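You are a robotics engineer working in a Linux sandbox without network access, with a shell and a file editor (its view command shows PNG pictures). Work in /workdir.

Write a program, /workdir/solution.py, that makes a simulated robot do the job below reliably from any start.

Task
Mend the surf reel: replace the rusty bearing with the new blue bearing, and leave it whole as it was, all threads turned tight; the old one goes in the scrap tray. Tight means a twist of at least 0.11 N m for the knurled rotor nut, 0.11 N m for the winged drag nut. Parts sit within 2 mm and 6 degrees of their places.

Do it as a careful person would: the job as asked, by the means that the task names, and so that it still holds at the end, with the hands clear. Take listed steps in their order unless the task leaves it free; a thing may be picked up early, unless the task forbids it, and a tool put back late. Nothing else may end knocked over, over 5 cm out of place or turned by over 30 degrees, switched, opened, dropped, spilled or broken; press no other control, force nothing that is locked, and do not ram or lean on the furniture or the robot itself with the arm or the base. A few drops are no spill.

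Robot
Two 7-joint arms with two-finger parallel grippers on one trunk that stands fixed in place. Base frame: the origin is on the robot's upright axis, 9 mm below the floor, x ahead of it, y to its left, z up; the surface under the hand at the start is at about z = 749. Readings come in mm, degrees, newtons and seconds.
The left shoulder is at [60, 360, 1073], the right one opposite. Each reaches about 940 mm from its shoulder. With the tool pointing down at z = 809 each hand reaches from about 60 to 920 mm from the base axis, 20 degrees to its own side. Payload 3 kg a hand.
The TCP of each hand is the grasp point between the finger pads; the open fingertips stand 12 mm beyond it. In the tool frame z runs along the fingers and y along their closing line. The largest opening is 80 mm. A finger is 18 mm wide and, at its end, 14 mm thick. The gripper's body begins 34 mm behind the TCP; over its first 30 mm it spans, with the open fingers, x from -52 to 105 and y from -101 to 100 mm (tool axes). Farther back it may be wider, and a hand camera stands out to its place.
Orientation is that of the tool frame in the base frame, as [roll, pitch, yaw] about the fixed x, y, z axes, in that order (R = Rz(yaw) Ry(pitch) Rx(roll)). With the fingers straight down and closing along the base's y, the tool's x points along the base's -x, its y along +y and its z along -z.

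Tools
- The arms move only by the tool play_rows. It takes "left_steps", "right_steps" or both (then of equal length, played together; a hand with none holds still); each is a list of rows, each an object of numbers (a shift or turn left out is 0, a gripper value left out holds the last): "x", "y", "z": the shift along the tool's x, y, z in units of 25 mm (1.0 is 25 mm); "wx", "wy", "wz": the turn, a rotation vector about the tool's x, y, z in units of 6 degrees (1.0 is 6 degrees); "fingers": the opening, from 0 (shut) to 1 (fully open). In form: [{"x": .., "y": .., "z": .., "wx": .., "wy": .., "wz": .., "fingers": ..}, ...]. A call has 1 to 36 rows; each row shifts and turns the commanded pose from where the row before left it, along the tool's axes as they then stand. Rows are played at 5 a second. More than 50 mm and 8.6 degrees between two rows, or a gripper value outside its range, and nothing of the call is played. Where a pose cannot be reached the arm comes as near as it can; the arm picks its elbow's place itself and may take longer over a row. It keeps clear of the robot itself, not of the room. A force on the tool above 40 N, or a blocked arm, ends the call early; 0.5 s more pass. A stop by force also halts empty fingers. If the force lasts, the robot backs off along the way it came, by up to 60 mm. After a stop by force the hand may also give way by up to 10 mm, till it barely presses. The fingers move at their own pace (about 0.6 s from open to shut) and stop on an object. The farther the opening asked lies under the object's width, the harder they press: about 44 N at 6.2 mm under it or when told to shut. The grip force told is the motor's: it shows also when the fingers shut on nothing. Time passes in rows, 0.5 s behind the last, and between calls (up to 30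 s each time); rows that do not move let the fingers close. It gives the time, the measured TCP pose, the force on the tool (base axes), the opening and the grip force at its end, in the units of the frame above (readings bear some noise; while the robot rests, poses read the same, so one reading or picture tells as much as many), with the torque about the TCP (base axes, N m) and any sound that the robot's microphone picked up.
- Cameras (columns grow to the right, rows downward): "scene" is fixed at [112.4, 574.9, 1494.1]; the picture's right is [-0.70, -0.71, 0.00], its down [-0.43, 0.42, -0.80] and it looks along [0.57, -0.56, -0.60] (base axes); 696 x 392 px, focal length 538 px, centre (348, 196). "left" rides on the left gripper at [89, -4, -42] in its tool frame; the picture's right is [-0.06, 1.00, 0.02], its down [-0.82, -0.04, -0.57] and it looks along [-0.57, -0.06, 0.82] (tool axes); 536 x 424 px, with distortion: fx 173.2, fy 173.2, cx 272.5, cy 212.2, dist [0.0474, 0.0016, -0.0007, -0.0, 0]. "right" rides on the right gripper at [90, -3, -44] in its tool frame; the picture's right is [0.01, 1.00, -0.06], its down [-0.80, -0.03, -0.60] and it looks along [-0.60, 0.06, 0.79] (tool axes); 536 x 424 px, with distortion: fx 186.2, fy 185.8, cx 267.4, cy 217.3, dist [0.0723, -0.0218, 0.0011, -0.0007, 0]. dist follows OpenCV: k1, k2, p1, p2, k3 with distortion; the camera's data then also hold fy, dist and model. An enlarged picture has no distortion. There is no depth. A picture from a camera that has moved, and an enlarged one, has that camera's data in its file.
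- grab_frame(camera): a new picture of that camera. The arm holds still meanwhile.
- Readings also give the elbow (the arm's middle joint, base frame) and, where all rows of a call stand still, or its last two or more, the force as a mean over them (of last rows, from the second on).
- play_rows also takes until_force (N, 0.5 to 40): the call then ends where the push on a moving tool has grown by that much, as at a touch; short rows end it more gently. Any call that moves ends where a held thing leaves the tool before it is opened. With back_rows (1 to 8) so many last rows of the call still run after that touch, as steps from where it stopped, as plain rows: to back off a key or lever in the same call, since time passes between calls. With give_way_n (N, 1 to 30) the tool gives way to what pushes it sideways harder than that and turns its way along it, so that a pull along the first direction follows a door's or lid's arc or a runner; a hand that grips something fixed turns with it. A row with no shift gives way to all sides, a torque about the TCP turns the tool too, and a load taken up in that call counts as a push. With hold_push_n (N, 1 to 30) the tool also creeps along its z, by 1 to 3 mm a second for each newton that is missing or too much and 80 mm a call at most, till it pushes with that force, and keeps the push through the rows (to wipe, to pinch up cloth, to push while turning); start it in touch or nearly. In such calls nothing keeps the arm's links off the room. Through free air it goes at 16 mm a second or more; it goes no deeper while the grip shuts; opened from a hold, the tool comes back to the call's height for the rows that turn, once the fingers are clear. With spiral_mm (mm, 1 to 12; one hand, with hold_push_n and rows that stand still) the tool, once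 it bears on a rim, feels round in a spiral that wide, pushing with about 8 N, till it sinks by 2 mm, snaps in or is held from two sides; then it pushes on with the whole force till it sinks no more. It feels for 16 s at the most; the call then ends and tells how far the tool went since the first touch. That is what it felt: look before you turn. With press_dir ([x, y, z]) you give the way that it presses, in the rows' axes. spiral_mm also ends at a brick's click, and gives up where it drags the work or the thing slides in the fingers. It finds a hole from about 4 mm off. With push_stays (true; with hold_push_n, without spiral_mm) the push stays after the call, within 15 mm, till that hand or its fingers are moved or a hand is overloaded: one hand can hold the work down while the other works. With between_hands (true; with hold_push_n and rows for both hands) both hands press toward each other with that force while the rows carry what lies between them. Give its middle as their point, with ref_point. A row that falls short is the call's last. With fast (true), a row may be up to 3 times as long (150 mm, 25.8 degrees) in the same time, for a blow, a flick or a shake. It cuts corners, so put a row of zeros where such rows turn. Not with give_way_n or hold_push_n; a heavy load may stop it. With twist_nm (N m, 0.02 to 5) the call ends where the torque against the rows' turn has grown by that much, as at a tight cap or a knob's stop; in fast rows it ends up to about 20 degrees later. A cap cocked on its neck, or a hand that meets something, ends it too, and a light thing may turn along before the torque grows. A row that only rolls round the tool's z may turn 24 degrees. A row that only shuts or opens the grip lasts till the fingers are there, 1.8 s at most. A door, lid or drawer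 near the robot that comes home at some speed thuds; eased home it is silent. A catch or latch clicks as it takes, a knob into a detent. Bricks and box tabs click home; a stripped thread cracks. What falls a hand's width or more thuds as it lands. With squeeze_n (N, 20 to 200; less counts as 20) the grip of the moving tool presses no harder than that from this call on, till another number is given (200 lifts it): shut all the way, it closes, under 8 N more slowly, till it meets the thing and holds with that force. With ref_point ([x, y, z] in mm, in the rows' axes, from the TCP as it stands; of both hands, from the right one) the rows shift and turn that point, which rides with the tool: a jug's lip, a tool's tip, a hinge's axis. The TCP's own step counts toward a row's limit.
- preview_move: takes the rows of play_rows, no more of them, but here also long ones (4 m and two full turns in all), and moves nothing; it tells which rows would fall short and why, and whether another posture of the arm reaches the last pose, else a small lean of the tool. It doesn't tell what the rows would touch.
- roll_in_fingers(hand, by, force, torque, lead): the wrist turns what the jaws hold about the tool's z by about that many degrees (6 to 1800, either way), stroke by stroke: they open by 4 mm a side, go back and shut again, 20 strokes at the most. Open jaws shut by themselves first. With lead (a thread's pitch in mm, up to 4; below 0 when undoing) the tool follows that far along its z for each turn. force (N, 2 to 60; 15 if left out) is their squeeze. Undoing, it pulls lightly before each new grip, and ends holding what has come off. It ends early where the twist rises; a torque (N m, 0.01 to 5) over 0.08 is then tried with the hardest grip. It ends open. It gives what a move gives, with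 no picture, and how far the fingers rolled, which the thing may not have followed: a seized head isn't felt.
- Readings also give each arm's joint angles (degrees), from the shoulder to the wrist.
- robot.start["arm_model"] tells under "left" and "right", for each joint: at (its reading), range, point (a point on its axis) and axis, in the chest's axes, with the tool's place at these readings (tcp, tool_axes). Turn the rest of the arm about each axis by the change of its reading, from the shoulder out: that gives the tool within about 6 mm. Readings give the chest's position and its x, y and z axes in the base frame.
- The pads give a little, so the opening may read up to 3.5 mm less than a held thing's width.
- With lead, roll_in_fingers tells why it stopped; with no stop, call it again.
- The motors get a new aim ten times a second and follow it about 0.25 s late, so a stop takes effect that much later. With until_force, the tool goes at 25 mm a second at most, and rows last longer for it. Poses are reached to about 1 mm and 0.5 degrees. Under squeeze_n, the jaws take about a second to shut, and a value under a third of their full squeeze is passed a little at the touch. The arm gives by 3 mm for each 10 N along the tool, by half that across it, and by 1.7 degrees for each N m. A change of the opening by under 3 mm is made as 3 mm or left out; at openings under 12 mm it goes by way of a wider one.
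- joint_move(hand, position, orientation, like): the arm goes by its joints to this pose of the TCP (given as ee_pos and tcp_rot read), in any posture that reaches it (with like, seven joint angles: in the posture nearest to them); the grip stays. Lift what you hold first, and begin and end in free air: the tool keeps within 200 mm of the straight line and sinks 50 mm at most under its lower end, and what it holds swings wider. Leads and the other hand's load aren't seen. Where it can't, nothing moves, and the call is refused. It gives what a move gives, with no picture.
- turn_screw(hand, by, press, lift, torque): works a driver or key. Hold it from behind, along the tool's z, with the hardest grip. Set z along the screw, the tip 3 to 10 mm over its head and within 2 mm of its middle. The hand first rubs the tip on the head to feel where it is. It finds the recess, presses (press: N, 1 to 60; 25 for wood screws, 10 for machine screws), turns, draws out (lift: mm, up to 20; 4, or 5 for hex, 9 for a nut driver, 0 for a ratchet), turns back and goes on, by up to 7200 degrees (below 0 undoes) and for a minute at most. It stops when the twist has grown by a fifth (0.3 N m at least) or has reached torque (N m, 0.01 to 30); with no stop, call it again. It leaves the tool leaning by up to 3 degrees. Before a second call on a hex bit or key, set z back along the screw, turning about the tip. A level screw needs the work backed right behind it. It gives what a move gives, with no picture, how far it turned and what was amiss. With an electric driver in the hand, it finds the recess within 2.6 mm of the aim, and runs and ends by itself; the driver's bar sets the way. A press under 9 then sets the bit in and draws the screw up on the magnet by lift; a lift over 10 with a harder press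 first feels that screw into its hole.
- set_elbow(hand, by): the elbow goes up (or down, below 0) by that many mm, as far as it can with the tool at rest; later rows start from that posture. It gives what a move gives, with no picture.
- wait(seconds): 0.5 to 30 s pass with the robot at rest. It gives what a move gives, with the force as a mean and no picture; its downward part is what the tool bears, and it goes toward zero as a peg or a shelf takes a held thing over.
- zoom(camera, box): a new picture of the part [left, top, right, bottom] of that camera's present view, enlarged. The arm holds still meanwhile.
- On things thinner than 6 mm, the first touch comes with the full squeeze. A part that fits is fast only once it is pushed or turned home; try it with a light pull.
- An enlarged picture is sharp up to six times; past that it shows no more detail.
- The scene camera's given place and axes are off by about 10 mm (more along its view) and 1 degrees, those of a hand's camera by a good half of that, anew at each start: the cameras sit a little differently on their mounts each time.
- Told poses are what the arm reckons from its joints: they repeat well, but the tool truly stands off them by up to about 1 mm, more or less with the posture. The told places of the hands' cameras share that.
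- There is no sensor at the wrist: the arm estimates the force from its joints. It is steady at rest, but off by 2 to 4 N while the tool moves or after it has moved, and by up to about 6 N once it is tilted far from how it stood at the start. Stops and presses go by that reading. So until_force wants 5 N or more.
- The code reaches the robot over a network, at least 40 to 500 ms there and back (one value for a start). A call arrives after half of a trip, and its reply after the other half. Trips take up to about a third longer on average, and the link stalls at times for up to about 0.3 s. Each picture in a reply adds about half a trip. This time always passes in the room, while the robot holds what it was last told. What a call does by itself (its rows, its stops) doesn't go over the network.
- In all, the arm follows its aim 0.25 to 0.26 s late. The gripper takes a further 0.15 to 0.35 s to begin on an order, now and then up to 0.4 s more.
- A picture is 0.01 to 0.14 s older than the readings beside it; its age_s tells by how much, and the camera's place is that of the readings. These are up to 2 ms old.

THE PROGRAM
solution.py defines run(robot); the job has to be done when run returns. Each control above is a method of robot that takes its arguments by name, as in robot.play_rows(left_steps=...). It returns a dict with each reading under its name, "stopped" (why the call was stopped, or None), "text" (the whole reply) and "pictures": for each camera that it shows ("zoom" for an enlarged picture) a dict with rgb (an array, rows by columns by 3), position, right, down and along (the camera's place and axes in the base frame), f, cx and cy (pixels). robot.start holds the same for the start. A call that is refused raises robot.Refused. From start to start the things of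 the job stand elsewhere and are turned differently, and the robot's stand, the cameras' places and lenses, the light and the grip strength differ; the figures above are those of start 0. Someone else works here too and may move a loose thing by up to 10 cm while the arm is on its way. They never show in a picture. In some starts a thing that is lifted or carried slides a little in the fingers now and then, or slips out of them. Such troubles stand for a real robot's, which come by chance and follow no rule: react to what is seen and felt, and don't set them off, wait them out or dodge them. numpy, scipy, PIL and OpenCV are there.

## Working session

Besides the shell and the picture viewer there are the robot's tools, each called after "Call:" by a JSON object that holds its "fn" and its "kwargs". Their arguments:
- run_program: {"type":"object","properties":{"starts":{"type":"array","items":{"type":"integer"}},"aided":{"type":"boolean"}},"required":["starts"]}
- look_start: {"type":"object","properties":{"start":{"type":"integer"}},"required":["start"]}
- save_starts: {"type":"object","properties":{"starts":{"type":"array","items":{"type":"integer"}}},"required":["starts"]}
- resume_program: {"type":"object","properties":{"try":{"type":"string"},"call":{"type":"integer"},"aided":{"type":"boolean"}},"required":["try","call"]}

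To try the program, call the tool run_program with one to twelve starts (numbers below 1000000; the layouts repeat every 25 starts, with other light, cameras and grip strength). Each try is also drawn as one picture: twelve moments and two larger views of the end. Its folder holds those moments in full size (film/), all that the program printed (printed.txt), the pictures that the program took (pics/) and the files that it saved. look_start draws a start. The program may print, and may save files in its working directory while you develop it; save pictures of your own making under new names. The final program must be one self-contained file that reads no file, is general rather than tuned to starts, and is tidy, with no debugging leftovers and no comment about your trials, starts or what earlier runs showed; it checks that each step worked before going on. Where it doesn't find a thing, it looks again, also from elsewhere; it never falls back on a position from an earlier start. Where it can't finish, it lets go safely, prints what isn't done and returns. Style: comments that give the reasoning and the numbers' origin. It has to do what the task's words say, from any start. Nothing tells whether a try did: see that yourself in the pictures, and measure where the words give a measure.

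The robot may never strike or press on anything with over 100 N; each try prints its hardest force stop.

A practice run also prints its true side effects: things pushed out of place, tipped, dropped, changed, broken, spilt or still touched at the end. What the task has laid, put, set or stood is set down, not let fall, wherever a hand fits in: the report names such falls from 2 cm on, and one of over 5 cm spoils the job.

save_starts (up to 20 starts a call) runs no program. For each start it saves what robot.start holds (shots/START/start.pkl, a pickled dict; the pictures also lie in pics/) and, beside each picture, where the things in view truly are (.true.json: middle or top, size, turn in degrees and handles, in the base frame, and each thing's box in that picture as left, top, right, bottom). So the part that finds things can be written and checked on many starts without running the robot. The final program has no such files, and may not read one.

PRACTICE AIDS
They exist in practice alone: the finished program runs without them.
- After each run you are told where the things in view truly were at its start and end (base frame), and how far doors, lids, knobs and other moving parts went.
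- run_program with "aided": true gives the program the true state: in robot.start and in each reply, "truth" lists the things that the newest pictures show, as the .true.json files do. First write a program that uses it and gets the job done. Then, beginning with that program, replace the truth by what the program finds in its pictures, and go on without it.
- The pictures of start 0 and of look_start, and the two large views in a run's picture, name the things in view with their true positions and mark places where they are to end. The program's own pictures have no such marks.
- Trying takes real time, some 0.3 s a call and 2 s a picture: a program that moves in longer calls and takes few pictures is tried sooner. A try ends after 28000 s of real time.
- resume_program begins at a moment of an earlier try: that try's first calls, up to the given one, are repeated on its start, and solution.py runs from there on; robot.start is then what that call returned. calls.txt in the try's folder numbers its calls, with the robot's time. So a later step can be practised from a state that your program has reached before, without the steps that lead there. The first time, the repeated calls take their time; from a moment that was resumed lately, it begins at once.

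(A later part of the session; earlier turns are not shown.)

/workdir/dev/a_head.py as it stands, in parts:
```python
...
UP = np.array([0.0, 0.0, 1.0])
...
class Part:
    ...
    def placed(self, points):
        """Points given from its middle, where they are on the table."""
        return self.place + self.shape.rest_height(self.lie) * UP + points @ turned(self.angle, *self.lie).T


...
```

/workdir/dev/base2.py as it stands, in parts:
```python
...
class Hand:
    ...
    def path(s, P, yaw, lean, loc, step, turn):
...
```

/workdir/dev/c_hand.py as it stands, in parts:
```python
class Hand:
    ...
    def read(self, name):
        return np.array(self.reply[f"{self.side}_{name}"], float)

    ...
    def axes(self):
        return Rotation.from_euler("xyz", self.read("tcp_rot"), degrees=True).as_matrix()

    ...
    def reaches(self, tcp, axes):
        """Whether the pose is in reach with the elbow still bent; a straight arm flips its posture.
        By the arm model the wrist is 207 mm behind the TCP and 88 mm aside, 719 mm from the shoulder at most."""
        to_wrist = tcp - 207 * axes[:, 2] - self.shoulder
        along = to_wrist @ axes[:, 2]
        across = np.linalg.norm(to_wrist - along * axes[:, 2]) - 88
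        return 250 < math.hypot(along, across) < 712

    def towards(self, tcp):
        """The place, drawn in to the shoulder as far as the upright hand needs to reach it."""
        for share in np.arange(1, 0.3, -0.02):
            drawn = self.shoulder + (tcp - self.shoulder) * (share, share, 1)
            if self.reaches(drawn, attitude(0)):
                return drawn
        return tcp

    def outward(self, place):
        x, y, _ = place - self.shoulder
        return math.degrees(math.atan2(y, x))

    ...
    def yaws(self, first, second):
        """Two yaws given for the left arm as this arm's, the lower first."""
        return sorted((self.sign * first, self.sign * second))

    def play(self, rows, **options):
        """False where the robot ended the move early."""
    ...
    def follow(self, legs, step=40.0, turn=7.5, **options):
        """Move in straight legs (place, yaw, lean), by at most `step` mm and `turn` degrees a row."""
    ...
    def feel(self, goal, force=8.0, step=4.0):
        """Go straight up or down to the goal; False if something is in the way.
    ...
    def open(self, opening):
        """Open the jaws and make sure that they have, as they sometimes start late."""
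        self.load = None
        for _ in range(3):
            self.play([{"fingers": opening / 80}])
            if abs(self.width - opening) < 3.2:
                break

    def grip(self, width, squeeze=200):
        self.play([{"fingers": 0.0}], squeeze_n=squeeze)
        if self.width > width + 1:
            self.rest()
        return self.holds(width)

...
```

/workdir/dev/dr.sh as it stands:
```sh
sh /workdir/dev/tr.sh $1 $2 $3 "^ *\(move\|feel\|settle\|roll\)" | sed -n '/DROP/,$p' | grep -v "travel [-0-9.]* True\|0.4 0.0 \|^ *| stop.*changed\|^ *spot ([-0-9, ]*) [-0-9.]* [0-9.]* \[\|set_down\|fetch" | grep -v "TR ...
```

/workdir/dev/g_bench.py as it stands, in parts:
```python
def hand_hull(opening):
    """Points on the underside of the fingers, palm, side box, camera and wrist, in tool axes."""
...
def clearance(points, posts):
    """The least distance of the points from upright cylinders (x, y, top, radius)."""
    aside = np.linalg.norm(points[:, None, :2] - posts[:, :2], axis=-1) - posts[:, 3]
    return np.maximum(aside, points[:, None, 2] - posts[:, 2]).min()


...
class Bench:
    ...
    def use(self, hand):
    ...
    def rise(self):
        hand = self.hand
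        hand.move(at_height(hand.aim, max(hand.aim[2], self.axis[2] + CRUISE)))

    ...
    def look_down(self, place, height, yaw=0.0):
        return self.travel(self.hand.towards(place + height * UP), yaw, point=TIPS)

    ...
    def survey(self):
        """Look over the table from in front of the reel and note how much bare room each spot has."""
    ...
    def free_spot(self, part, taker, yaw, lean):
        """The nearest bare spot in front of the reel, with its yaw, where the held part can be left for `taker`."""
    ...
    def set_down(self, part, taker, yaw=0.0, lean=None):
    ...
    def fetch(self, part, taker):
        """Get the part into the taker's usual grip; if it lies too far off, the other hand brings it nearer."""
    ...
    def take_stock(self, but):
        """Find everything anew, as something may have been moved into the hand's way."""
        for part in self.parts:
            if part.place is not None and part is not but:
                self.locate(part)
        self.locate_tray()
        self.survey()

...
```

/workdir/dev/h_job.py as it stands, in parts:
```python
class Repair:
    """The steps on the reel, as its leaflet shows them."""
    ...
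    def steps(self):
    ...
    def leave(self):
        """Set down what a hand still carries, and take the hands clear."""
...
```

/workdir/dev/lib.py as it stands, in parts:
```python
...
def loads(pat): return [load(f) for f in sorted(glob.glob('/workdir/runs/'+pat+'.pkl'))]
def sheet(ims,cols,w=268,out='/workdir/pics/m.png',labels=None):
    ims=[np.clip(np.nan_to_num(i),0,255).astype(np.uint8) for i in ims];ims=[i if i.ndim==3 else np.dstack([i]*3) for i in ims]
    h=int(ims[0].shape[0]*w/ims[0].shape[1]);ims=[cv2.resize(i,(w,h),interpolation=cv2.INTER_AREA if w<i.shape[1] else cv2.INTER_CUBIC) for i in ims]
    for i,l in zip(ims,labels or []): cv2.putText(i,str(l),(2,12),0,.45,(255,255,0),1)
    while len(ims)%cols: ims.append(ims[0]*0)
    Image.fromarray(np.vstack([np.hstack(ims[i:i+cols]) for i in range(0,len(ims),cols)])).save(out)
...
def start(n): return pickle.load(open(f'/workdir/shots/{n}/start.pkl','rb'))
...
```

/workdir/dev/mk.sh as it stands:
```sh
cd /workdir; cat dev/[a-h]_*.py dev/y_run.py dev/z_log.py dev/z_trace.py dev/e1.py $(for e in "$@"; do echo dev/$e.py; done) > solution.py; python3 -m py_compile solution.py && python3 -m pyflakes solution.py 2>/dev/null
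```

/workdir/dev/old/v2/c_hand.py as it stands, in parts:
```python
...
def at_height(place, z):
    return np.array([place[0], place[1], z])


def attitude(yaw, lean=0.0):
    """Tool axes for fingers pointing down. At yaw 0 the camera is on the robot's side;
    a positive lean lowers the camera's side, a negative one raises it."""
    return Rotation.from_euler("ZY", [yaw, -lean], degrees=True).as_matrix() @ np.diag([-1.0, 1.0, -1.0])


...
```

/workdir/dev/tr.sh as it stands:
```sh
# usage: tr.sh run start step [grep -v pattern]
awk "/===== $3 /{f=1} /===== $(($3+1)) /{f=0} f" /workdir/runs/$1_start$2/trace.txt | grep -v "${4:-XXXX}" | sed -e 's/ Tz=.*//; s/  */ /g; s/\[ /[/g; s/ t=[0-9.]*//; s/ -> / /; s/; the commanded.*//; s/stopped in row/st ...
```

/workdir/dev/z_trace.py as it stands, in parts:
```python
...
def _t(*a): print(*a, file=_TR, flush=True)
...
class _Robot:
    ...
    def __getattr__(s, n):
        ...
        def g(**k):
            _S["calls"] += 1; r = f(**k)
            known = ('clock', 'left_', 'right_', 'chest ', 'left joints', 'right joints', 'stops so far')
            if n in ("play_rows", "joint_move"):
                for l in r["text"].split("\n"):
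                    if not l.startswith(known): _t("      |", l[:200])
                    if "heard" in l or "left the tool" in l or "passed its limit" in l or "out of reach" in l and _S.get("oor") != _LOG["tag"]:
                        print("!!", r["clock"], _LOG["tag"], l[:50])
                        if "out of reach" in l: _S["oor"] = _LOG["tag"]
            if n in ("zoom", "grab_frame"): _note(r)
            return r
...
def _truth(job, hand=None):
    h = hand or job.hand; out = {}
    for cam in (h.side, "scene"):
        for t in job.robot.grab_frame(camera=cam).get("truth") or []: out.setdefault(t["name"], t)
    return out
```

```bash
cd /workdir && sed -n '486,510p;580,600p' runs/066_start131/trace.txt | grep -v "spot\|TRUTH" | sed 's/ w=.* j=/ j=/; s/ nud.*//; s/  */ /g; s/approached as far as the arm can//' | cut -c1-150; grep -n " r at=" runs/066_start131/trace.txt | tail -2 | cut -c1-200; tail -22 runs/066_start131/trace.txt | grep -v "spot\|TRUTH" | sed 's/ w=.* j=/ j=/; s/ nud.*//; s/  */ /g; s/approached as far as the arm can//' | cut -c1-150
cat > /tmp/a.py <<'E'
exec(open('/workdir/dev/lib.py').read())
D=[d for d in loads('066_start127/v*08-*') if d['kind']=='zoom'][-2:]
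E=[d for d in loads('066_start131/v*06-*') if d['kind']=='zoom'][:2]
sheet([d['view'].rgb for d in D+E],2,536)
print(D[-1]['tr'].get('surf reel rotor'))
E
python3 /tmp/a.py; sh dev/tr.sh 066 127 8 | grep "spot (117" | tail -1
```

```text
 move -> True #434 t=832.8 l at=[-236.9 156.5 258. ] y=-90 l=0 j=[ -3. 43. -41. -48.] err=[-1. 0.3 -2. ]
 move 0.0 0.0 -> True #435 t=836.2 l at=[-151.3 577.5 436.9] y=0 l=0 j=[-25. -2. -35. -21.] err=[-1.2 1.8 -3. ]
 travel 0.0 -> True #436 t=839.8 r at=[-201.6 -34.7 260.1] y=0 l=0 j=[ 36. 14. -20. 40.] err=[-0.6 0.1 0.1]
 travel 0 -> True #439 t=843.4 r at=[-331.9 251.6 188.9] y=0 l=0 j=[44. 38. 30. 94.] err=[-0.5 0.2 -1.1]
 | right hand out of reach, : row 3 (row 3: the arm would meet the other arm; short by 0.0 mm and 16.0 degrees)
 roll 180 -> False #442 t=845.8 r at=[-331. 251.3 190.4] y=44 l=0 j=[52. 32. 34. 53.] err=[0. 0. 0.]
 sight clicker gear -> 0.17 #444 t=846.9 r at=[-331.3 251.4 190.5] y=44 l=0 j=[52. 32. 34. 53.] err=[-0.3 0.1 0.1]
 travel 90 -> True #445 t=850.7 r at=[-245.3 -142.8 260.2] y=90 l=0 j=[ 29. 16. -44. -64.] err=[-1.4 0.9 0.2]
 travel 90 -> True #448 t=856.8 r at=[ -98.8 -297.9 260. ] y=90 l=0 j=[ 12. -2. -26. -85.] err=[-1. -0.3 -0. ]
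 travel 90 -> True #451 t=865.1 r at=[-81.9 301.6 259.1] y=90 l=0 j=[ 31. 44. 52. -21.] err=[ 0.2 -0.6 -0.9]
 travel -90 -> True #513 t=997.2 l at=[-264.1 -394.4 261.4] y=-90 l=0 j=[24. 63. 53. -8.] err=[0.8 1.2 1.4]
 travel -180 -> True #516 t=1005.5 l at=[-312.6 -405.8 190.2] y=-180 l=0 j=[ 51. 53. 63. -86.] err=[-0.4 -0. 0.2]
 | left hand out of reach, : row 3 (row 3: the arm would meet the other arm; short by 0.0 mm and 4.0 degrees)
 roll 180 -> False #519 t=1007.9 l at=[-312.6 -406.1 191.4] y=-124 l=0 j=[ 50. 53. 62. -30.] err=[0. 0. 0.]
 sight clicker gear -> 0.0 #521 t=1008.9 l at=[-312.3 -406.2 191.1] y=-124 l=0 j=[ 50. 53. 62. -31.] err=[ 0.3 -0.1 -0.3]
 move -> True #523 t=1015.9 l at=[-225. 456. 334.1] y=-90 l=0 j=[ 134. -137. 86. -63.] err=[ 3.1 -0.2 2.1]
 unwind 1012.1 -> None #524 t=1021.4 l at=[-25.6 197.1 423.9] y=0 l=0 j=[ 9. 9. -16. 17.] err=[0. 0. 0.]
 travel -90 -> True #525 t=1024.5 l at=[-227.1 456.9 259.7] y=-90 l=0 j=[-30. 5. -59. -91.] err=[ 1. 0.8 -0.3]
 | left hand out of reach, : row 6 (row 6: joint 2, 4 at its end (1 is at the shoulder); short by 6.0 mm and 4.0 degrees)
 | left hand out of reach, : row 1 (row 1: joint 2, 4 at its end (1 is at the shoulder); short by 9.0 mm and 5.0 degrees)
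 | left hand out of reach, : row 1 (row 1: joint 2, 4 at its end (1 is at the shoulder); short by 9.0 mm and 5.0 degrees)
 travel -180 -> False #530 t=1032.4 l at=[-273.6 461.7 227.8] y=-135 l=0 j=[ -59. 28. -99. -113.] err=[0. 0. 0.]
569:    move -> True #499 t=971.4 r at=[-38.  285.8 262.1] y=90 l=0 w=80.1 g=0 F=[0.8 1.7 0.3] Tz=-0.18 j=[ -1.  57.  52. -34.] err=[-1.4  0.1  2.1] nud=[0. 0. 0.]
570:    move 0.0 0.0 -> True #500 t=977.4 r at=[-150.4 -584.   439.1] y=0 l=0 w=80.1 g=0 F=[-0.6  0.8  0.6] Tz=-0.19 j=[-37.  15. -42. -12.] err=[-0.3  0.3 -0.8] nud=[0. 0. 0.]
 sight clicker gear -> 0.0 #535 t=1035.7 l at=[-273.5 461.7 227.7] y=-101 l=0 j=[-59. 27. -99. -80.] err=[ 0.1 -0.1 0.1]
 | left hand out of reach, : row 1 (row 1: joint 2, 4 at its end (1 is at the shoulder); short by 5.0 mm and 4.0 degrees)
 | left hand out of reach, : row 1 (row 1: joint 2, 4 at its end (1 is at the shoulder); short by 6.0 mm and 4.0 degrees)
 | left hand out of reach, : row 1 (row 1: joint 2, 4 at its end (1 is at the shoulder); short by 6.0 mm and 4.0 degrees)
 travel -180 -> False #538 t=1038.9 l at=[-276.3 464.2 225.4] y=-113 l=1 j=[-60. 26. -99. -92.] err=[0. 0. 0.]
 | left hand out of reach, : row 1 (row 1: the arm would meet the robot's body; short by 0.0 mm and 7.0 degrees)
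 roll 112.5 -> False #541 t=1040.9 l at=[-276. 464. 225.5] y=-101 l=1 j=[-60. 26. -99. -80.] err=[0. 0. 0.]
 sight clicker gear -> 0.0 #543 t=1041.9 l at=[-276. 464. 225.5] y=-101 l=1 j=[-60. 26. -99. -80.] err=[-0. 0. 0.]
===== 7 take off the rotor nut
 | left hand out of reach, : row 1 (row 1: the arm would meet the robot's body; short by 35.0 mm and 7.0 degrees)
 | left hand out of reach, : row 1 (row 1: the arm would meet the robot's body; short by 35.0 mm and 7.0 degrees)
 | left hand out of reach, : row 1 (row 1: the arm would meet the robot's body; short by 35.0 mm and 7.0 degrees)
 travel 0.0 -> False #549 t=1046.5 l at=[-276. 464. 225.5] y=-101 l=1 j=[-60. 26. -99. -80.] err=[0. 0. 0.]
 | left hand out of reach, : row 2 (row 2: the arm would meet the robot's body; short by 39.0 mm and 1.0 degrees)
 | left hand out of reach, : row 2 (row 2: the arm would meet the robot's body; short by 33.0 mm and 1.0 degrees)
 | left hand out of reach, : row 2 (row 2: the arm would meet the robot's body; short by 37.0 mm and 1.0 degrees)
 travel -91.5 25 25 -> False #554 t=1050.7 l at=[-269. 464.8 226.9] y=-101 l=0 j=[-59. 28. -98. -78.] err=[0. 0. 0.]
 move -100.9 0.1 -> True #556 t=1052.7 l at=[-268.7 464.5 229.6] y=-101 l=0 j=[-58. 27. -97. -79.] err=[ 0.4 -0.3 -0.4]
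 feel -> True #556 t=1052.7 l at=[-268.7 464.5 229.6] y=-101 l=0 j=[-58. 27. -97. -79.] err=[ 0.4 -0.3 -0.4]
 move 0.0 0.0 -> True #557 t=1056.1 l at=[-151.3 574.9 441.2] y=0 l=0 j=[-44. 27. -49. -4.] err=[-1.2 -0.8 1.3]
{'name': 'surf reel rotor', 'centre': [560.0, -144.0, 762.0], 'size': [80.0, 64.0, 56.0], 'yaw': 21.0, 'tilt': 117, 'foot_top_z': [721.0, 804.0]}
 spot (117, 180) 291.0 0.54 0.55 [-188.1 -24. ] [-187.6 -24. ]
```

View /workdir/pics/m.png

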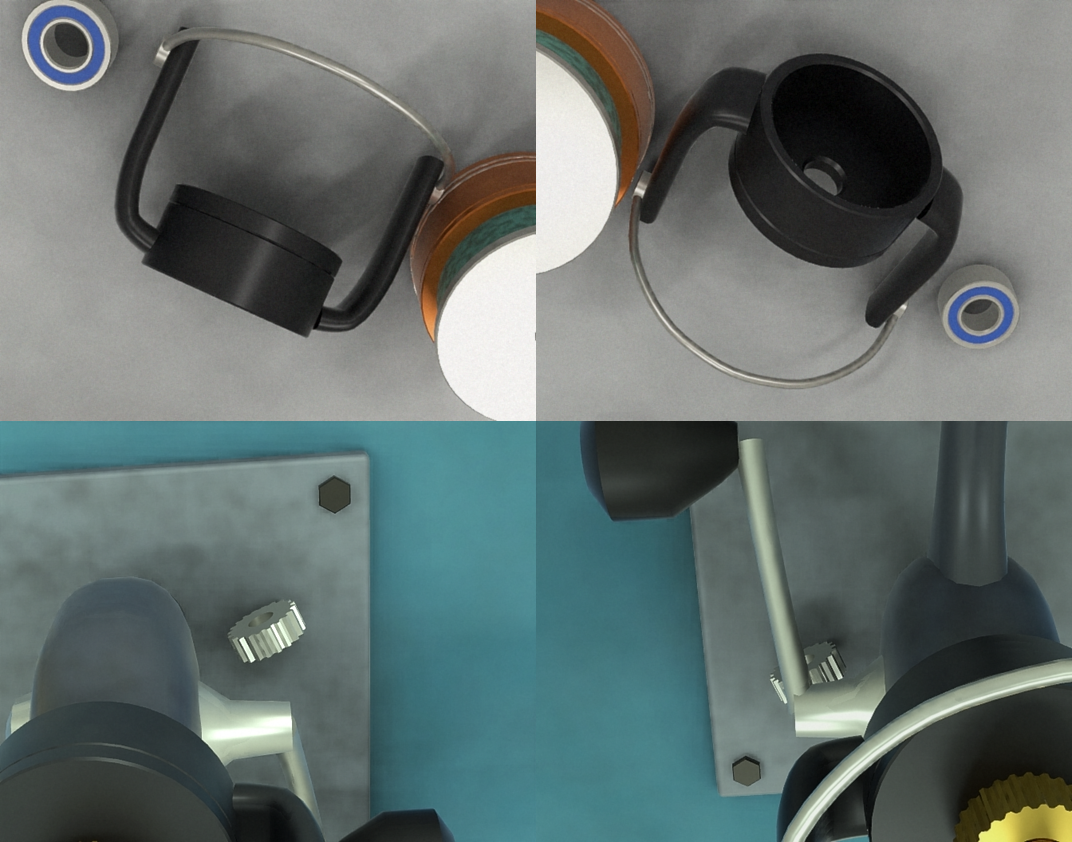

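```bash
cd /workdir && python3 - <<'E'
import sys;sys.path.insert(0,'/workdir/dev'); from ed import Ed
with Ed('c_hand.py') as e:
    e('''        """The place, drawn in to the shoulder as far as the upright hand needs to reach it."""
        for share in np.arange(1, 0.3, -0.02):
''','''        """The nearest place that the upright hand reaches, on the level line from the shoulder."""
        for share in 1 + np.array(sorted(range(-35, 60), key=abs)) / 50:
''')
with Ed('g_bench.py') as e:
    e("            if hand.wound_up:\n","            if hand.wound_up or attempt == 2:\n")
    e("(top, hand.yaw, 0), (above, yaw, 0)]","(hand.towards(top), hand.yaw, 0), (hand.towards(above), yaw, 0)]")
    e('''        waist = max(part.placed(np.array([(0, y, height - shape.height / 2) for y in (offset, -offset)])),
                    key=lambda point: point[2])
''','''        waists = part.placed(np.array([(0, y, height - shape.height / 2) for y in {offset, -offset}]))
        waists = waists[waists[:, 2] > waists[:, 2].max() - 5]
''')
    e("for turn, lean in product(range(-360, 361, 180 if offset else 15), (24, 0)):","for waist, turn, lean in product(waists, range(-360, 361, 180 if offset else 15), (24, 0)):")
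    e('''        free = clearance(foot + (hand_hull(grip.opening) - grip.foot) @ attitude(yaw, grip.lean).T, posts)
''','''        axes = attitude(yaw, grip.lean)
        tcp = foot - axes @ grip.foot
        if not self.hand.reaches(tcp, axes):
            return -500
        free = clearance(tcp + hand_hull(grip.opening) @ axes.T, posts)
''')
    e('''                        self.take_stock(part)
                elif ready:
                    return
                elif grip is part.grip:
''','''                        self.take_stock(part)
                    continue
                if ready:
                    return
                failed = []
                if grip is part.grip:
''')
E
cat >> dev/e5.py <<'E'

# several drops of chosen parts
NAMES={'drag nut':'winged drag nut','spool':'surf reel spool','shim':'red spool shim','clicker gear':'clicker gear','rotor nut':'knurled rotor nut','rotor':'surf reel rotor','retainer':'bearing retainer','rusty bearing':'rusty bearing','blue bearing':'blue bearing'}
COUNT={'drag nut':1,'rotor nut':3,'rotor':4,'retainer':2}
def run(robot):
    job=_S['job']=Repair(_Robot(robot))
    rng=np.random.default_rng(int(abs(robot.start['left_ee_pos'][0])*100)+int(robot.start['pictures']['left']['rgb'].sum()))
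    def state(part):
        t=_truth(job,job.bench.hand).get(NAMES[part.name])
        return None if t is None else (np.round(np.array(t['centre'],float)-job.axis).astype(int).tolist(),t.get('tilt'))
    def drop(part,again):
        b=job.bench;h=b.hand;spot,yaw=b.free_spot(part,h,0.0,h.lean)
        if h.lean>-5: yaw=h.outward(spot)+rng.uniform(-110,110);yaw=float(np.clip(yaw,*h.yaws(-170,40)))
        z=rng.uniform(75,110);lean=h.lean-rng.uniform(10,30) if h.lean<-5 else rng.uniform(40,65)
        h.follow([(at_height(h.aim,b.axis[2]+200),h.yaw,h.lean),(spot+220*UP,yaw,h.lean),(spot+220*UP,yaw,lean)])
        h.feel(spot+z*UP)
        h.open(min(80,h.width+8));h.play([{}]*15)
        b.look_down(spot,350);s=state(part);t=h.reply['clock'];_t('DROP',part.name,s)
        if s is not None and s[0][2]<-50: print(part.name,'lost',s);part.place=None;return
        try:
            b.fetch(part,h);b.set_down(part,h);b.rise()
            print(part.name,s,'->',state(part),'%.0f s'%(h.reply['clock']-t))
            if again>1: b.survey();b.fetch(part,h);drop(part,again-1)
        except (Stuck,Slipped) as e:
            print(part.name,s,'FAILED',repr(e),state(part));b.hand.open(min(80,b.hand.width+10));b.use(h)
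    def take_off(job,part,loosen=None):
        _to(job,part,loosen);b=job.bench
        if part.name in COUNT: b.use(job.hand);b.survey();b.fetch(part,job.hand);drop(part,COUNT[part.name])
    _to=Repair.take_off;Repair.take_off=take_off
    try:
        for k,(name,step) in enumerate(job.steps()[:10]): step()
    except (Stuck,Slipped) as e: print('STUCK',name,repr(e))
    job.leave()
E
sed -i 's/if "heard" in l or "left the tool"/if "left the tool"/' dev/z_trace.py; sh dev/mk.sh e5
```

```text
(no output)
```

Call:
{"fn": "run_program", "kwargs": {"starts": [125,130,133,136], "aided": true}}

```text
start 125: the program ran to its end; ended at 4448 s after 1779 calls; force stops 0; side effects: none; picture: runs/067_start125/film.png
truly, at the start (base frame, mm): blue bearing middle [453.0, 65.0, 754.0], turned -21.0 degrees; surf reel rotor middle [607.0, 84.0, 861.0], turned -89.0 degrees; surf reel spool middle [599.0, 84.0, 881.0], turned -89.0 degrees; winged drag nut middle [599.0, 84.0, 915.0], turned -89.0 degrees; scrap tray top [666.0, -88.0, 753.0], turned -97.0 degrees; pawl spring middle [619.0, 333.0, 753.0], turned -167.0 degrees; red pawl middle [530.0, 432.0, 753.0], turned -20.0 degrees; red pawl middle [571.0, 435.0, 753.0], turned -19.0 degrees; scrap tray middle [666.0, -88.0, 760.0], turned -97.0 degrees; pawl spring middle [636.0, 432.0, 753.0], turned -160.0 degrees; wooden grip middle [516.0, 518.0, 761.0], turned -71.0 degrees; fly reel spool middle [717.0, 354.0, 769.0], turned -131.0 degrees
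truly, at the end (base frame, mm): blue bearing middle [453.0, 65.0, 754.0], turned -21.0 degrees; bearing retainer middle [400.0, -146.0, 754.0], turned 81.0 degrees; surf reel rotor middle [471.0, -86.0, 780.0], turned 175.0 degrees; clicker gear middle [399.0, 34.0, 752.0], turned -2.0 degrees; red spool shim middle [480.0, 4.0, 751.0], turned 1.0 degrees; surf reel spool middle [459.0, 214.0, 773.0], turned -89.0 degrees; knurled rotor nut middle [419.0, -25.0, 755.0], turned -12.0 degrees; winged drag nut middle [429.0, 123.0, 758.0], turned 0.0 degrees; rusty bearing middle [599.0, 84.0, 842.0], turned -89.0 degrees; scrap tray top [666.0, -88.0, 753.0], turned -97.0 degrees; twin grip handle middle [428.0, -635.0, 764.0], turned -101.0 degrees; brass drive gear middle [428.0, -517.0, 754.0], turned -64.0 degrees; pinion gear middle [479.0, -505.0, 756.0], turned -137.0 degrees; wooden grip middle [516.0, 518.0, 761.0], turned -71.0 degrees
axis [599.3  83.7 748.8] slack 0.00 92.0 1.0 left
drag nut ([-133, 84, 9], 0) -> ([-170, 39, 9], 0) 193 s
rotor nut ([-134, -203, 6], 180) -> ([-180, -110, 6], 0) 129 s
rotor nut None -> ([-181, -110, 6], 0) 114 s
rotor nut ([-121, -148, 6], 0) -> ([-180, -109, 6], 0) 71 s
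rotor ([-122, -263, 28], 0) -> ([-199, 209, 28], 0) 89 s
rotor ([-207, 305, 22], 73) -> ([-209, 289, 28], 0) 220 s
rotor ([-195, 223, 22], 73) -> ([-182, 210, 28], 0) 204 s
rotor ([-128, -170, 31], 90) FAILED Stuck("the rotor wasn't found") ([-128, -170, 31], 90)
retainer ([-130, 336, 16], 90) -> ([-130, 320, 5], 0) 908 s
retainer ([-186, -224, 5], 180) -> ([-199, -230, 5], 0) 234 s

start 130: the program ran to its end; ended at 2146 s after 998 calls; force stops 0; side effects: none; picture: runs/067_start130/film.png
truly, at the start (base frame, mm): blue bearing middle [551.0, 162.0, 747.0], turned 173.0 degrees; surf reel rotor middle [583.0, 43.0, 853.0], turned -89.0 degrees; surf reel spool middle [575.0, 43.0, 874.0], turned -89.0 degrees; winged drag nut middle [575.0, 43.0, 909.0], turned -164.0 degrees; scrap tray top [549.0, -163.0, 745.0], turned -105.0 degrees; red pawl middle [503.0, 299.0, 745.0], turned 25.0 degrees; scrap tray middle [549.0, -163.0, 752.0], turned -105.0 degrees; red pawl middle [478.0, 398.0, 745.0], turned -19.0 degrees
truly, at the end (base frame, mm): blue bearing middle [551.0, 162.0, 747.0], turned 173.0 degrees; bearing retainer middle [347.0, 51.0, 746.0], turned -121.0 degrees; surf reel rotor middle [213.0, -5.0, 74.0], turned -6.0 degrees; clicker gear middle [395.0, 152.0, 744.0], turned -1.0 degrees; red spool shim middle [456.0, 152.0, 744.0], turned 1.0 degrees; surf reel spool middle [416.0, 1.0, 766.0], turned -90.0 degrees; knurled rotor nut middle [344.0, 122.0, 748.0], turned 139.0 degrees; winged drag nut middle [455.0, 82.0, 751.0], turned 0.0 degrees; rusty bearing middle [575.0, 43.0, 835.0], turned -89.0 degrees; scrap tray top [549.0, -163.0, 745.0], turned -105.0 degrees; brass drive gear middle [471.0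, -566.0, 746.0], turned -98.0 degrees; twin grip handle middle [434.0, -716.0, 756.0], turned -80.0 degrees
axis [574.5  41.9 740.9] slack 1.65 15.0 0.5 left
drag nut ([-185, 30, 10], 0) -> ([-119, 40, 10], 0) 68 s
rotor nut ([-244, 31, 11], 90) -> ([-230, 80, 7], 0) 233 s
rotor nut ([-131, 172, 7], 0) -> ([-230, 81, 7], 0) 66 s
rotor nut ([-175, -158, 7], 180) -> ([-230, 80, 7], 0) 115 s
rotor ([-252, -141, 28], 0) -> ([-138, -141, 28], 0) 82 s
rotor ([-211, -122, 28], 0) -> ([-138, 241, 28], 0) 83 s
rotor lost ([-361, -47, -667], 0)
retainer ([-119, 198, 5], 180) -> ([-229, 9, 5], 0) 218 s
retainer ([-104, 220, 5], 0) -> ([-227, 9, 5], 0) 71 s

start 133: the program ran to its end; ended at 3781 s after 1677 calls; force stops 0; side effects: surf nut on the floor; surf retainer is still touched; picture: runs/067_start133/film.png
truly, at the start (base frame, mm): blue bearing middle [670.0, 123.0, 746.0], turned -48.0 degrees; surf reel rotor middle [640.0, 13.0, 852.0], turned -89.0 degrees; surf reel spool middle [632.0, 13.0, 873.0], turned -89.0 degrees; winged drag nut middle [632.0, 13.0, 907.0], turned -89.0 degrees; scrap tray top [581.0, -152.0, 744.0], turned -83.0 degrees; red pawl middle [536.0, 300.0, 744.0], turned 27.0 degrees; scrap tray middle [581.0, -152.0, 751.0], turned -83.0 degrees; pawl spring middle [663.0, 261.0, 744.0], turned 144.0 degrees; red pawl middle [575.0, 341.0, 744.0], turned 19.0 degrees; gear cover middle [692.0, -481.0, 759.0], turned -81.0 degrees; surf reel leaflet middle [872.0, -125.0, 873.0], turned -88.0 degrees; bronze click wheel middle [620.0, 392.0, 744.0], turned -121.0 degrees; gear bridge middle [476.0, -456.0, 777.0], turned -46.0 degrees; pawl spring middle [679.0, 367.0, 744.0], turned -172.0 degrees; red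 sealed bearing middle [588.0, -520.0, 745.0], turned -52.0 degrees; pinion gear middle [519.0, -531.0, 748.0], turned -97.0 degrees
truly, at the end (base frame, mm): blue bearing middle [670.0, 123.0, 746.0], turned -48.0 degrees; bearing retainer middle [119.0, 15.0, 145.0], turned -20.0 degrees; surf reel rotor middle [576.0, 360.0, 763.0], turned -38.0 degrees; clicker gear middle [502.0, -83.0, 743.0], turned -19.0 degrees; red spool shim middle [412.0, 23.0, 743.0], turned -1.0 degrees; surf reel spool middle [492.0, 102.0, 765.0], turned -90.0 degrees; winged drag nut middle [515.0, 11.0, 750.0], turned -2.0 degrees; rusty bearing middle [632.0, 13.0, 834.0], turned -89.0 degrees; scrap tray top [581.0, -152.0, 744.0], turned -83.0 degrees; brass drive gear middle [457.0, -572.0, 745.0], turned -122.0 degrees
axis [631.4  12.7 741.2] slack 0.10 90.0 1.0 left
drag nut ([-84, -17, 16], 94) -> ([-119, -1, 9], 0) 347 s
rotor nut ([-301, -124, 6], 0) -> ([-221, 80, 6], 0) 122 s
rotor nut ([10, 222, 10], 90) -> ([-240, 69, 6], 0) 131 s
!! 1865.7 07 nut stopped in row 36 (left hand): the held thing left
rotor nut ([-261, 131, 6], 180) FAILED Stuck("the rotor nut wasn't found") None
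rotor ([-143, 169, 22], 73) -> ([-122, 189, 27], 0) 182 s
!! 2571.2 08 rotor stopped in row 5 (left hand): the held thing left 
rotor ([-143, 169, 22], 73) FAILED Slipped() ([-50, 340, 23], 72)
!! 2771.8 09 retainer stopped in row 15 (left hand): the held thing left
retainer ([-170, -111, 16], 90) FAILED Stuck("the rotor nut wasn't found") None

start 136: the program ran to its end; ended at 1375 s after 801 calls; force stops 0; side effects: none; picture: runs/067_start136/film.png
truly, at the start (base frame, mm): blue bearing middle [662.0, 402.0, 752.0], turned -20.0 degrees; surf reel rotor middle [794.0, 155.0, 859.0], turned -86.0 degrees; surf reel spool middle [786.0, 154.0, 879.0], turned -86.0 degrees; winged drag nut middle [786.0, 154.0, 915.0], turned 108.0 degrees; scrap tray top [582.0, 244.0, 751.0], turned 108.0 degrees; red pawl middle [695.0, 434.0, 751.0], turned 34.0 degrees; scrap tray middle [582.0, 244.0, 758.0], turned 108.0 degrees; red pawl middle [724.0, 526.0, 751.0], turned -52.0 degrees
truly, at the end (base frame, mm): blue bearing middle [662.0, 402.0, 752.0], turned -20.0 degrees; surf reel rotor middle [794.0, 155.0, 859.0], turned -86.0 degrees; clicker gear middle [675.0, 35.0, 750.0], turned 0.0 degrees; red spool shim middle [655.0, 327.0, 749.0], turned 0.0 degrees; surf reel spool middle [593.0, 104.0, 771.0], turned -91.0 degrees; knurled rotor nut middle [594.0, 356.0, 753.0], turned 34.0 degrees; winged drag nut middle [666.0, 164.0, 756.0], turned -1.0 degrees; scrap tray top [582.0, 244.0, 751.0], turned 108.0 degrees
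axis [786.1 154.  747.6] slack 1.31 107.0 4.5 left
!! 229.4 02 nut left hand out of reach, approached as far as the a
drag nut ([-31, -79, 8], 0) -> ([-120, 10, 8], 0) 143 s
STUCK take off the rotor nut Stuck("the rotor nut can't be picked up")
```

```bash
cd /workdir; sh dev/tr.sh 067 136 7 "^ *\(move\|settle\|roll\)" | awk '/set_down/{f=1} f' | grep -v "TRUTH.*None \[" | sed 's/ F=.*//; s/ #[0-9]*//' | head -44
```

```text
 set_down rotor nut None l at=[-191.4 200.8 4. ] y=0 l=0 w=27.3
 travel 0.0 True l at=[-137.1 -13.1 352.8] y=0 l=0 w=27.3
 TRUTH None knurled rotor nut [0.1 0. 112.7] [-191.9 203. 5.7] 34.0 0
 travel 0 True l at=[-190. 198.9 194.8] y=0 l=0 w=27.3
 spot (0, 0) 0.0 0.77 0.78 [-191.8 202.6] [-191.4 202.7]
 sight rotor nut 0.78 l at=[-189.6 198.8 194.9] y=-180 l=0 w=27.3
 feel True l at=[-193. 203. 13.7] y=-30 l=0 w=27.3
 travel -30.0 0.0 27 True l at=[-193. 203. 13.7] y=-30 l=0 w=27.3
 feel True l at=[-191.8 202.6 4.8] y=-30 l=0 w=27.3
 grip 19.1 200 False l at=[-191. 202.6 4.7] y=-30 l=0 w=0.0
 pick rotor nut -30.0 False l at=[-191. 202.6 4.7] y=-30 l=0 w=26.9
 travel 0 True l at=[-189.5 201.5 195.4] y=0 l=0 w=26.9
 spot (0, 0) 0.0 0.8 0.77 [-191.9 202.5] [-191.2 202.7]
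 sight rotor nut 0.78 l at=[-189.4 201.6 194.4] y=-180 l=0 w=26.9
 feel True l at=[-190.7 203.1 13.4] y=45 l=0 w=26.9
 travel 45.0 0.0 27 True l at=[-190.7 203.1 13.4] y=45 l=0 w=26.9
 feel True l at=[-191.3 202.4 4.7] y=45 l=0 w=26.9
 grip 19.1 200 False l at=[-192.1 202.6 4.8] y=45 l=0 w=0.0
 pick rotor nut 45.0 False l at=[-192.1 202.6 4.8] y=45 l=0 w=26.9
 travel 0 True l at=[-118.5 9.5 192.6] y=0 l=0 w=26.9
 spot (0, 90) 180.0 0.83 0.73 [-120. 10.] [-119.1 10.1]
 sight drag nut 0.78 l at=[-118.9 8.8 192.5] y=-180 l=0 w=26.9
 travel -180 True l at=[-188.7 -50.7 192.9] y=-180 l=0 w=26.9
 spot (0, 0) 0.0 0.84 0.83 [-191.4 -49.5] [-192.9 -49.8]
 sight spool 0.83 l at=[-189. -50.5 192.8] y=0 l=0 w=26.9
 travel 0 True l at=[-128.8 168.8 193.5] y=0 l=0 w=26.9
 spot (0, 0) 0.0 0.89 0.89 [-131. 172.4] [-130.5 172.8]
 sight shim 0.89 l at=[-128.8 169.1 194. ] y=-180 l=0 w=26.9
 travel -180 True l at=[-109. -120.3 191.4] y=-180 l=0 w=26.9
 spot (0, 0) 0.0 0.57 0.56 [-110.9 -119.1] [-110.7 -119.2]
 sight clicker gear 0.57 l at=[-108.8 -120.9 191.7] y=0 l=0 w=26.9
 travel 0 True l at=[-122.8 246.9 194.1] y=0 l=0 w=26.9
 spot (0, 0) 0.0 0.82 0.81 [-124.2 247.8] [-123.5 247.7]
 sight blue bearing 0.81 l at=[-122.6 246.6 194.4] y=-180 l=0 w=26.9
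 travel 0.0 True l at=[-203.3 88.3 225. ] y=0 l=0 w=26.9
 sight_tray True l at=[-203.3 88.2 224.9] y=0 l=0 w=26.9
 travel 0.0 True l at=[-137.7 -12.7 352.7] y=0 l=0 w=26.9
 travel 0 True l at=[-190.6 201. 194.7] y=0 l=0 w=26.9
 spot (0, 0) 0.0 0.78 0.76 [-191.9 202.5] [-191.5 202.6]
 sight rotor nut 0.77 l at=[-190.1 201.2 194.9] y=-180 l=0 w=26.9
 feel True l at=[-192.2 202.9 12.8] y=-60 l=0 w=26.9
 travel -60.0 0.0 27 True l at=[-192.2 202.9 12.8] y=-60 l=0 w=26.9
 feel True l at=[-191.1 202.4 5.2] y=-60 l=0 w=26.9
 grip 19.1 200 False l at=[-192.3 203.6 5. ] y=-60 l=0 w=0.0
```

```bash
cd /workdir && cat > /tmp/a.py <<'E'
exec(open('/workdir/dev/lib.py').read())
D=[d for d in loads('067_start136/v*07-*') if d['kind']=='zoom'][-2:]
E=[d for d in loads('067_start125/v*09-*') if d['kind']=='zoom' and 'surf reel rotor' in d['tr'] and np.linalg.norm(d['target'][:2]-d['tr']['surf reel rotor']['centre'][:2])<60][:1]
F=[d for d in loads('067_start125/v*08-*') if d['kind']=='zoom' and 'surf reel rotor' in d['tr'] and d['tr']['surf reel rotor']['tilt']==90 and np.linalg.norm(d['target'][:2]-d['tr']['surf reel rotor']['centre'][:2])<40][:2]
sheet([d['view'].rgb for d in D+F],4,380)
E
python3 /tmp/a.py; sh dev/dr.sh 067 125 8 | awk '/DROP.*90/{f=1} f' | head -12
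```

```text
DROP rotor ([-128, -170, 31], 90)
 spot (117, 180) 91.0 0.01 0.0 [-159.4 179.4] [-214. 193.4]
 sight rotor 0.0 l
 spot (73, -35) 89.0 0.36 0.23 [-127. -168.2] [-117.2 -167.4]
 sight rotor 0.0 l
 spot (0, 0) 63.0 0.05 0.03 [249.5 -215.4] [249.2 -205.7]
 sight rotor 0.04 r
 spot (73, -35) 91.0 0.17 0.05 [-131.8 -169.7] [-129. -166.9]
 sight rotor 0.0 l
 spot (73, 0) 11.0 0.03 0.01 [242.6 -263.1] [205.6 -303.6]
 sight rotor 0.01 r
 unwind 1020.7 None l at=[-88.4 229.8 397. ] y=0 l=0 w=14.8
```

View /workdir/pics/m.png

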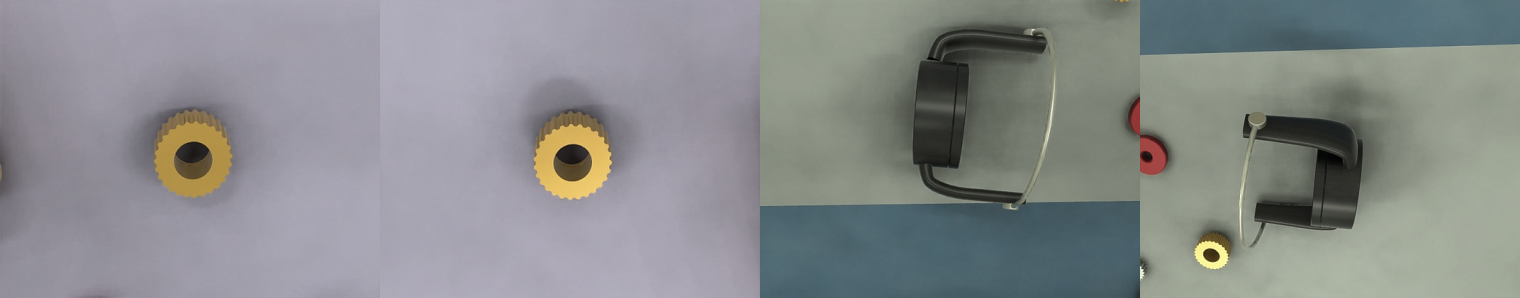

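```bash
cd /workdir && awk '/===== 7 /{f=1} f' runs/067_start136/trace.txt | awk '/set_down/{exit} 1' | tail -22 | sed 's/ g=.* j=/ j=/; s/  */ /g; s/ t=[0-9.]*//' | cut -c1-190; awk '/===== 7 /{f=1} f' runs/067_start136/trace.txt | awk '/set_down/{f=1} f' | grep -v TRUTH | sed 's/ g=.* j=/ j=/; s/  */ /g; s/ t=[0-9.]*//' | cut -c1-190 | head -20
```

```text
 move -> True #431 l at=[ 0.2 0.3 122.1] y=-86 l=0 w=27.5 j=[ 34. -6. 55. -56.] err=[0.2 0.3 1.7] nud=[-1.8 0.9 -2. ]
 move -> True #432 l at=[ 0.2 0.3 122.1] y=-86 l=0 w=27.5 j=[ 34. -6. 55. -56.] err=[0.1 0.3 1.7] nud=[-2. 0.7 -2. ]
 move -> True #433 l at=[ -0.6 -0.8 122.2] y=-86 l=0 w=27.5 j=[ 34. -6. 55. -56.] err=[-0.6 -0.8 1.8] nud=[-2. 0.5 -2. ]
 settle 0.6 -> None #433 l at=[ -0.6 -0.8 122.2] y=-86 l=0 w=27.5 j=[ 34. -6. 55. -56.] err=[-0.6 -0.8 1.8] nud=[-2. 0.5 -2. ]
 move -85.5 0.0 -> True #434 l at=[ -0.6 -0.5 113. ] y=-86 l=0 w=27.5 j=[ 34. -6. 56. -56.] err=[-0.6 -0.5 1.6] nud=[-2. 0.5 -2. ]
 feel -> True #434 l at=[ -0.6 -0.5 113. ] y=-86 l=0 w=27.5 j=[ 34. -6. 56. -56.] err=[-0.6 -0.5 1.6] nud=[-2. 0.5 -2. ]
 move -> True #435 l at=[ 0.3 0.6 112.9] y=-86 l=0 w=27.5 j=[ 34. -6. 56. -56.] err=[0.2 0.5 1.5] nud=[-1.6 0.8 -2. ]
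 move -> True #436 l at=[ 0.1 0.1 112.6] y=-86 l=0 w=27.5 j=[ 34. -6. 56. -56.] err=[0. 0.1 1.2] nud=[-1.7 0.5 -2. ]
 move -> True #437 l at=[ 0.1 0.1 112.6] y=-86 l=0 w=27.5 j=[ 34. -6. 56. -56.] err=[0.1 0. 1.2] nud=[-1.8 0.4 -2. ]
 move -> True #438 l at=[ 0.1 0.1 112.6] y=-86 l=0 w=27.5 j=[ 34. -6. 56. -56.] err=[0. 0. 1.2] nud=[-1.8 0.4 -2. ]
 move -> True #439 l at=[ 0.1 0.1 112.6] y=-86 l=0 w=27.5 j=[ 34. -6. 56. -56.] err=[0.1 0.1 1.2] nud=[-1.9 0.4 -2. ]
 move -> True #440 l at=[ 0.1 0.1 112.6] y=-86 l=0 w=27.5 j=[ 34. -6. 56. -56.] err=[0. 0. 1.2] nud=[-1.9 0.3 -2. ]
 settle 0.6 -> None #440 l at=[ 0.1 0.1 112.6] y=-86 l=0 w=27.5 j=[ 34. -6. 56. -56.] err=[0. 0. 1.2] nud=[-1.9 0.3 -2. ]
 grip 19.1 200 -> True #441 l at=[ 0.1 0.1 112.6] y=-86 l=0 w=19.2 j=[ 34. -6. 56. -56.] err=[0. 0. 1.2] nud=[-1.9 0.3 -2. ]
 pick rotor nut -85.5 -> True #441 l at=[ 0.1 0. 111.4] y=-86 l=0 w=19.2 j=[ 34. -6. 56. -56.] err=[0. 0. 1.2] nud=[-1.9 0.3 -2. ]
 move -85.5 0.0 -> True #442 l at=[ 0.5 -0.6 172.9] y=-86 l=0 w=19.2 j=[ 35. -6. 52. -57.] err=[ 0.5 -0.6 0.9] nud=[-1.9 0.3 -2. ]
 move 0.0 0.0 -> True #444 l at=[-191. 200.4 16.9] y=0 l=0 w=19.2 j=[ 19. -20. 30. 17.] err=[-1. 0.4 4.9] nud=[-1.9 0.3 -2. ]
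 feel -> True #444 l at=[-191. 200.4 16.9] y=0 l=0 w=19.2 j=[ 19. -20. 30. 17.] err=[-1. 0.4 4.9] nud=[-1.9 0.3 -2. ]
 travel 0.0 0.0 -> True #444 l at=[-191. 200.4 16.9] y=0 l=0 w=19.2 j=[ 19. -20. 30. 17.] err=[-1. 0.4 4.9] nud=[-1.9 0.3 -2. ]
 move 0.0 0.0 -> True #445 l at=[-191.2 199.6 3.8] y=0 l=0 w=19.2 j=[ 18. -20. 32. 18.] err=[-1.2 -0.4 4.8] nud=[-1.9 0.3 -2. ]
 feel -> True #445 l at=[-191.2 199.6 3.8] y=0 l=0 w=19.2 j=[ 18. -20. 32. 18.] err=[-1.2 -0.4 4.8] nud=[-1.9 0.3 -2. ]
 lower rotor nut 0.0 0.0 -> True #446 l at=[-191.4 200.8 4. ] y=0 l=0 w=27.3 j=[ 18. -20. 32. 18.] err=[-1.4 0.8 5. ] nud=[-1.9 0.3 -2. ]
 set_down rotor nut -> None #446 l at=[-191.4 200.8 4. ] y=0 l=0 w=27.3 j=[ 18. -20. 32. 18.] err=[-1.4 0.8 5. ] nud=[-1.9 0.3 -2. ]
 travel 0.0 -> True #447 l at=[-137.1 -13.1 352.8] y=0 l=0 w=27.3 j=[ 38. -13. 16. 27.] err=[ 2.5 -2.1 2.8] nud=[-1.9 0.3 -2. ]
 travel 0 -> True #450 l at=[-190. 198.9 194.8] y=0 l=0 w=27.3 j=[ 28. -27. 8. 5.] err=[ 0. -1.1 4.8] nud=[-1.9 0.3 -2. ]
 roll -180 -> True #453 l at=[-189.6 198.9 194.5] y=-180 l=0 w=27.3 j=[ 46. -44. 10. -172.] err=[ 0.4 -1.1 4.5] nud=[-1.9 0.3 -2. ]
 spot (0, 0) 0.0 0.77 0.78 [-191.8 202.6] [-191.4 202.7]
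 sight rotor nut -> 0.78 #455 l at=[-189.6 198.8 194.9] y=-180 l=0 w=27.3 j=[ 46. -44. 10. -172.] err=[ 0.4 -1.2 4.9] nud=[-1.9 0.3 -2. ]
 move -30.0 0.0 -> True #459 l at=[-193. 203. 13.7] y=-30 l=0 w=27.3 j=[ 21. -23. 31. -12.] err=[-1.3 0.4 4.7] nud=[-1.9 0.3 -2. ]
 feel -> True #459 l at=[-193. 203. 13.7] y=-30 l=0 w=27.3 j=[ 21. -23. 31. -12.] err=[-1.3 0.4 4.7] nud=[-1.9 0.3 -2. ]
 travel -30.0 0.0 27 -> True #459 l at=[-193. 203. 13.7] y=-30 l=0 w=27.3 j=[ 21. -23. 31. -12.] err=[-1.3 0.4 4.7] nud=[-1.9 0.3 -2. ]
 move -> True #460 l at=[-191.9 203. 13.5] y=-30 l=0 w=27.3 j=[ 21. -23. 31. -12.] err=[-0.3 0.4 4.5] nud=[-1. 0. -2.]
 move -> True #461 l at=[-191.9 203. 13.5] y=-30 l=0 w=27.3 j=[ 21. -23. 31. -12.] err=[-0.3 0.3 4.5] nud=[-0.8 -0.2 -2. ]
 move -> True #462 l at=[-191.9 201.8 13.7] y=-30 l=0 w=27.3 j=[ 21. -23. 31. -12.] err=[-0.3 -0.9 4.7] nud=[-0.6 -0.5 -2. ]
 move -> True #463 l at=[-190.7 202.7 13.7] y=-30 l=0 w=27.3 j=[ 21. -23. 31. -12.] err=[0.9 0.1 4.7] nud=[-0.3 0.1 -2. ]
 move -> True #464 l at=[-192.1 202.9 13.5] y=-30 l=0 w=27.3 j=[ 21. -23. 31. -12.] err=[-0.5 0.3 4.5] nud=[-1. 0.1 -2. ]
 move -> True #465 l at=[-192.1 202.8 13.6] y=-30 l=0 w=27.3 j=[ 21. -23. 31. -12.] err=[-0.5 0.2 4.6] nud=[-0.6 -0.1 -2. ]
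 settle 0.6 -> None #465 l at=[-192.1 202.8 13.6] y=-30 l=0 w=27.3 j=[ 21. -23. 31. -12.] err=[-0.5 0.2 4.6] nud=[-0.6 -0.1 -2. ]
 move -30.0 0.0 -> True #466 l at=[-191.8 202.6 4.8] y=-30 l=0 w=27.3 j=[ 20. -23. 32. -11.] err=[-0.2 -0. 4.8] nud=[-0.6 -0.1 -2. ]
 feel -> True #466 l at=[-191.8 202.6 4.8] y=-30 l=0 w=27.3 j=[ 20. -23. 32. -11.] err=[-0.2 -0. 4.8] nud=[-0.6 -0.1 -2. ]
 move -> True #467 l at=[-191.9 202.6 4.9] y=-30 l=0 w=27.3 j=[ 20. -23. 32. -11.] err=[-0.3 -0. 4.9] nud=[-0.5 -0.1 -2. ]
 move -> True #468 l at=[-191.9 202.6 4.9] y=-30 l=0 w=27.3 j=[ 20. -23. 32. -11.] err=[-0.2 -0. 4.9] nud=[-0.3 -0.1 -2. ]
```

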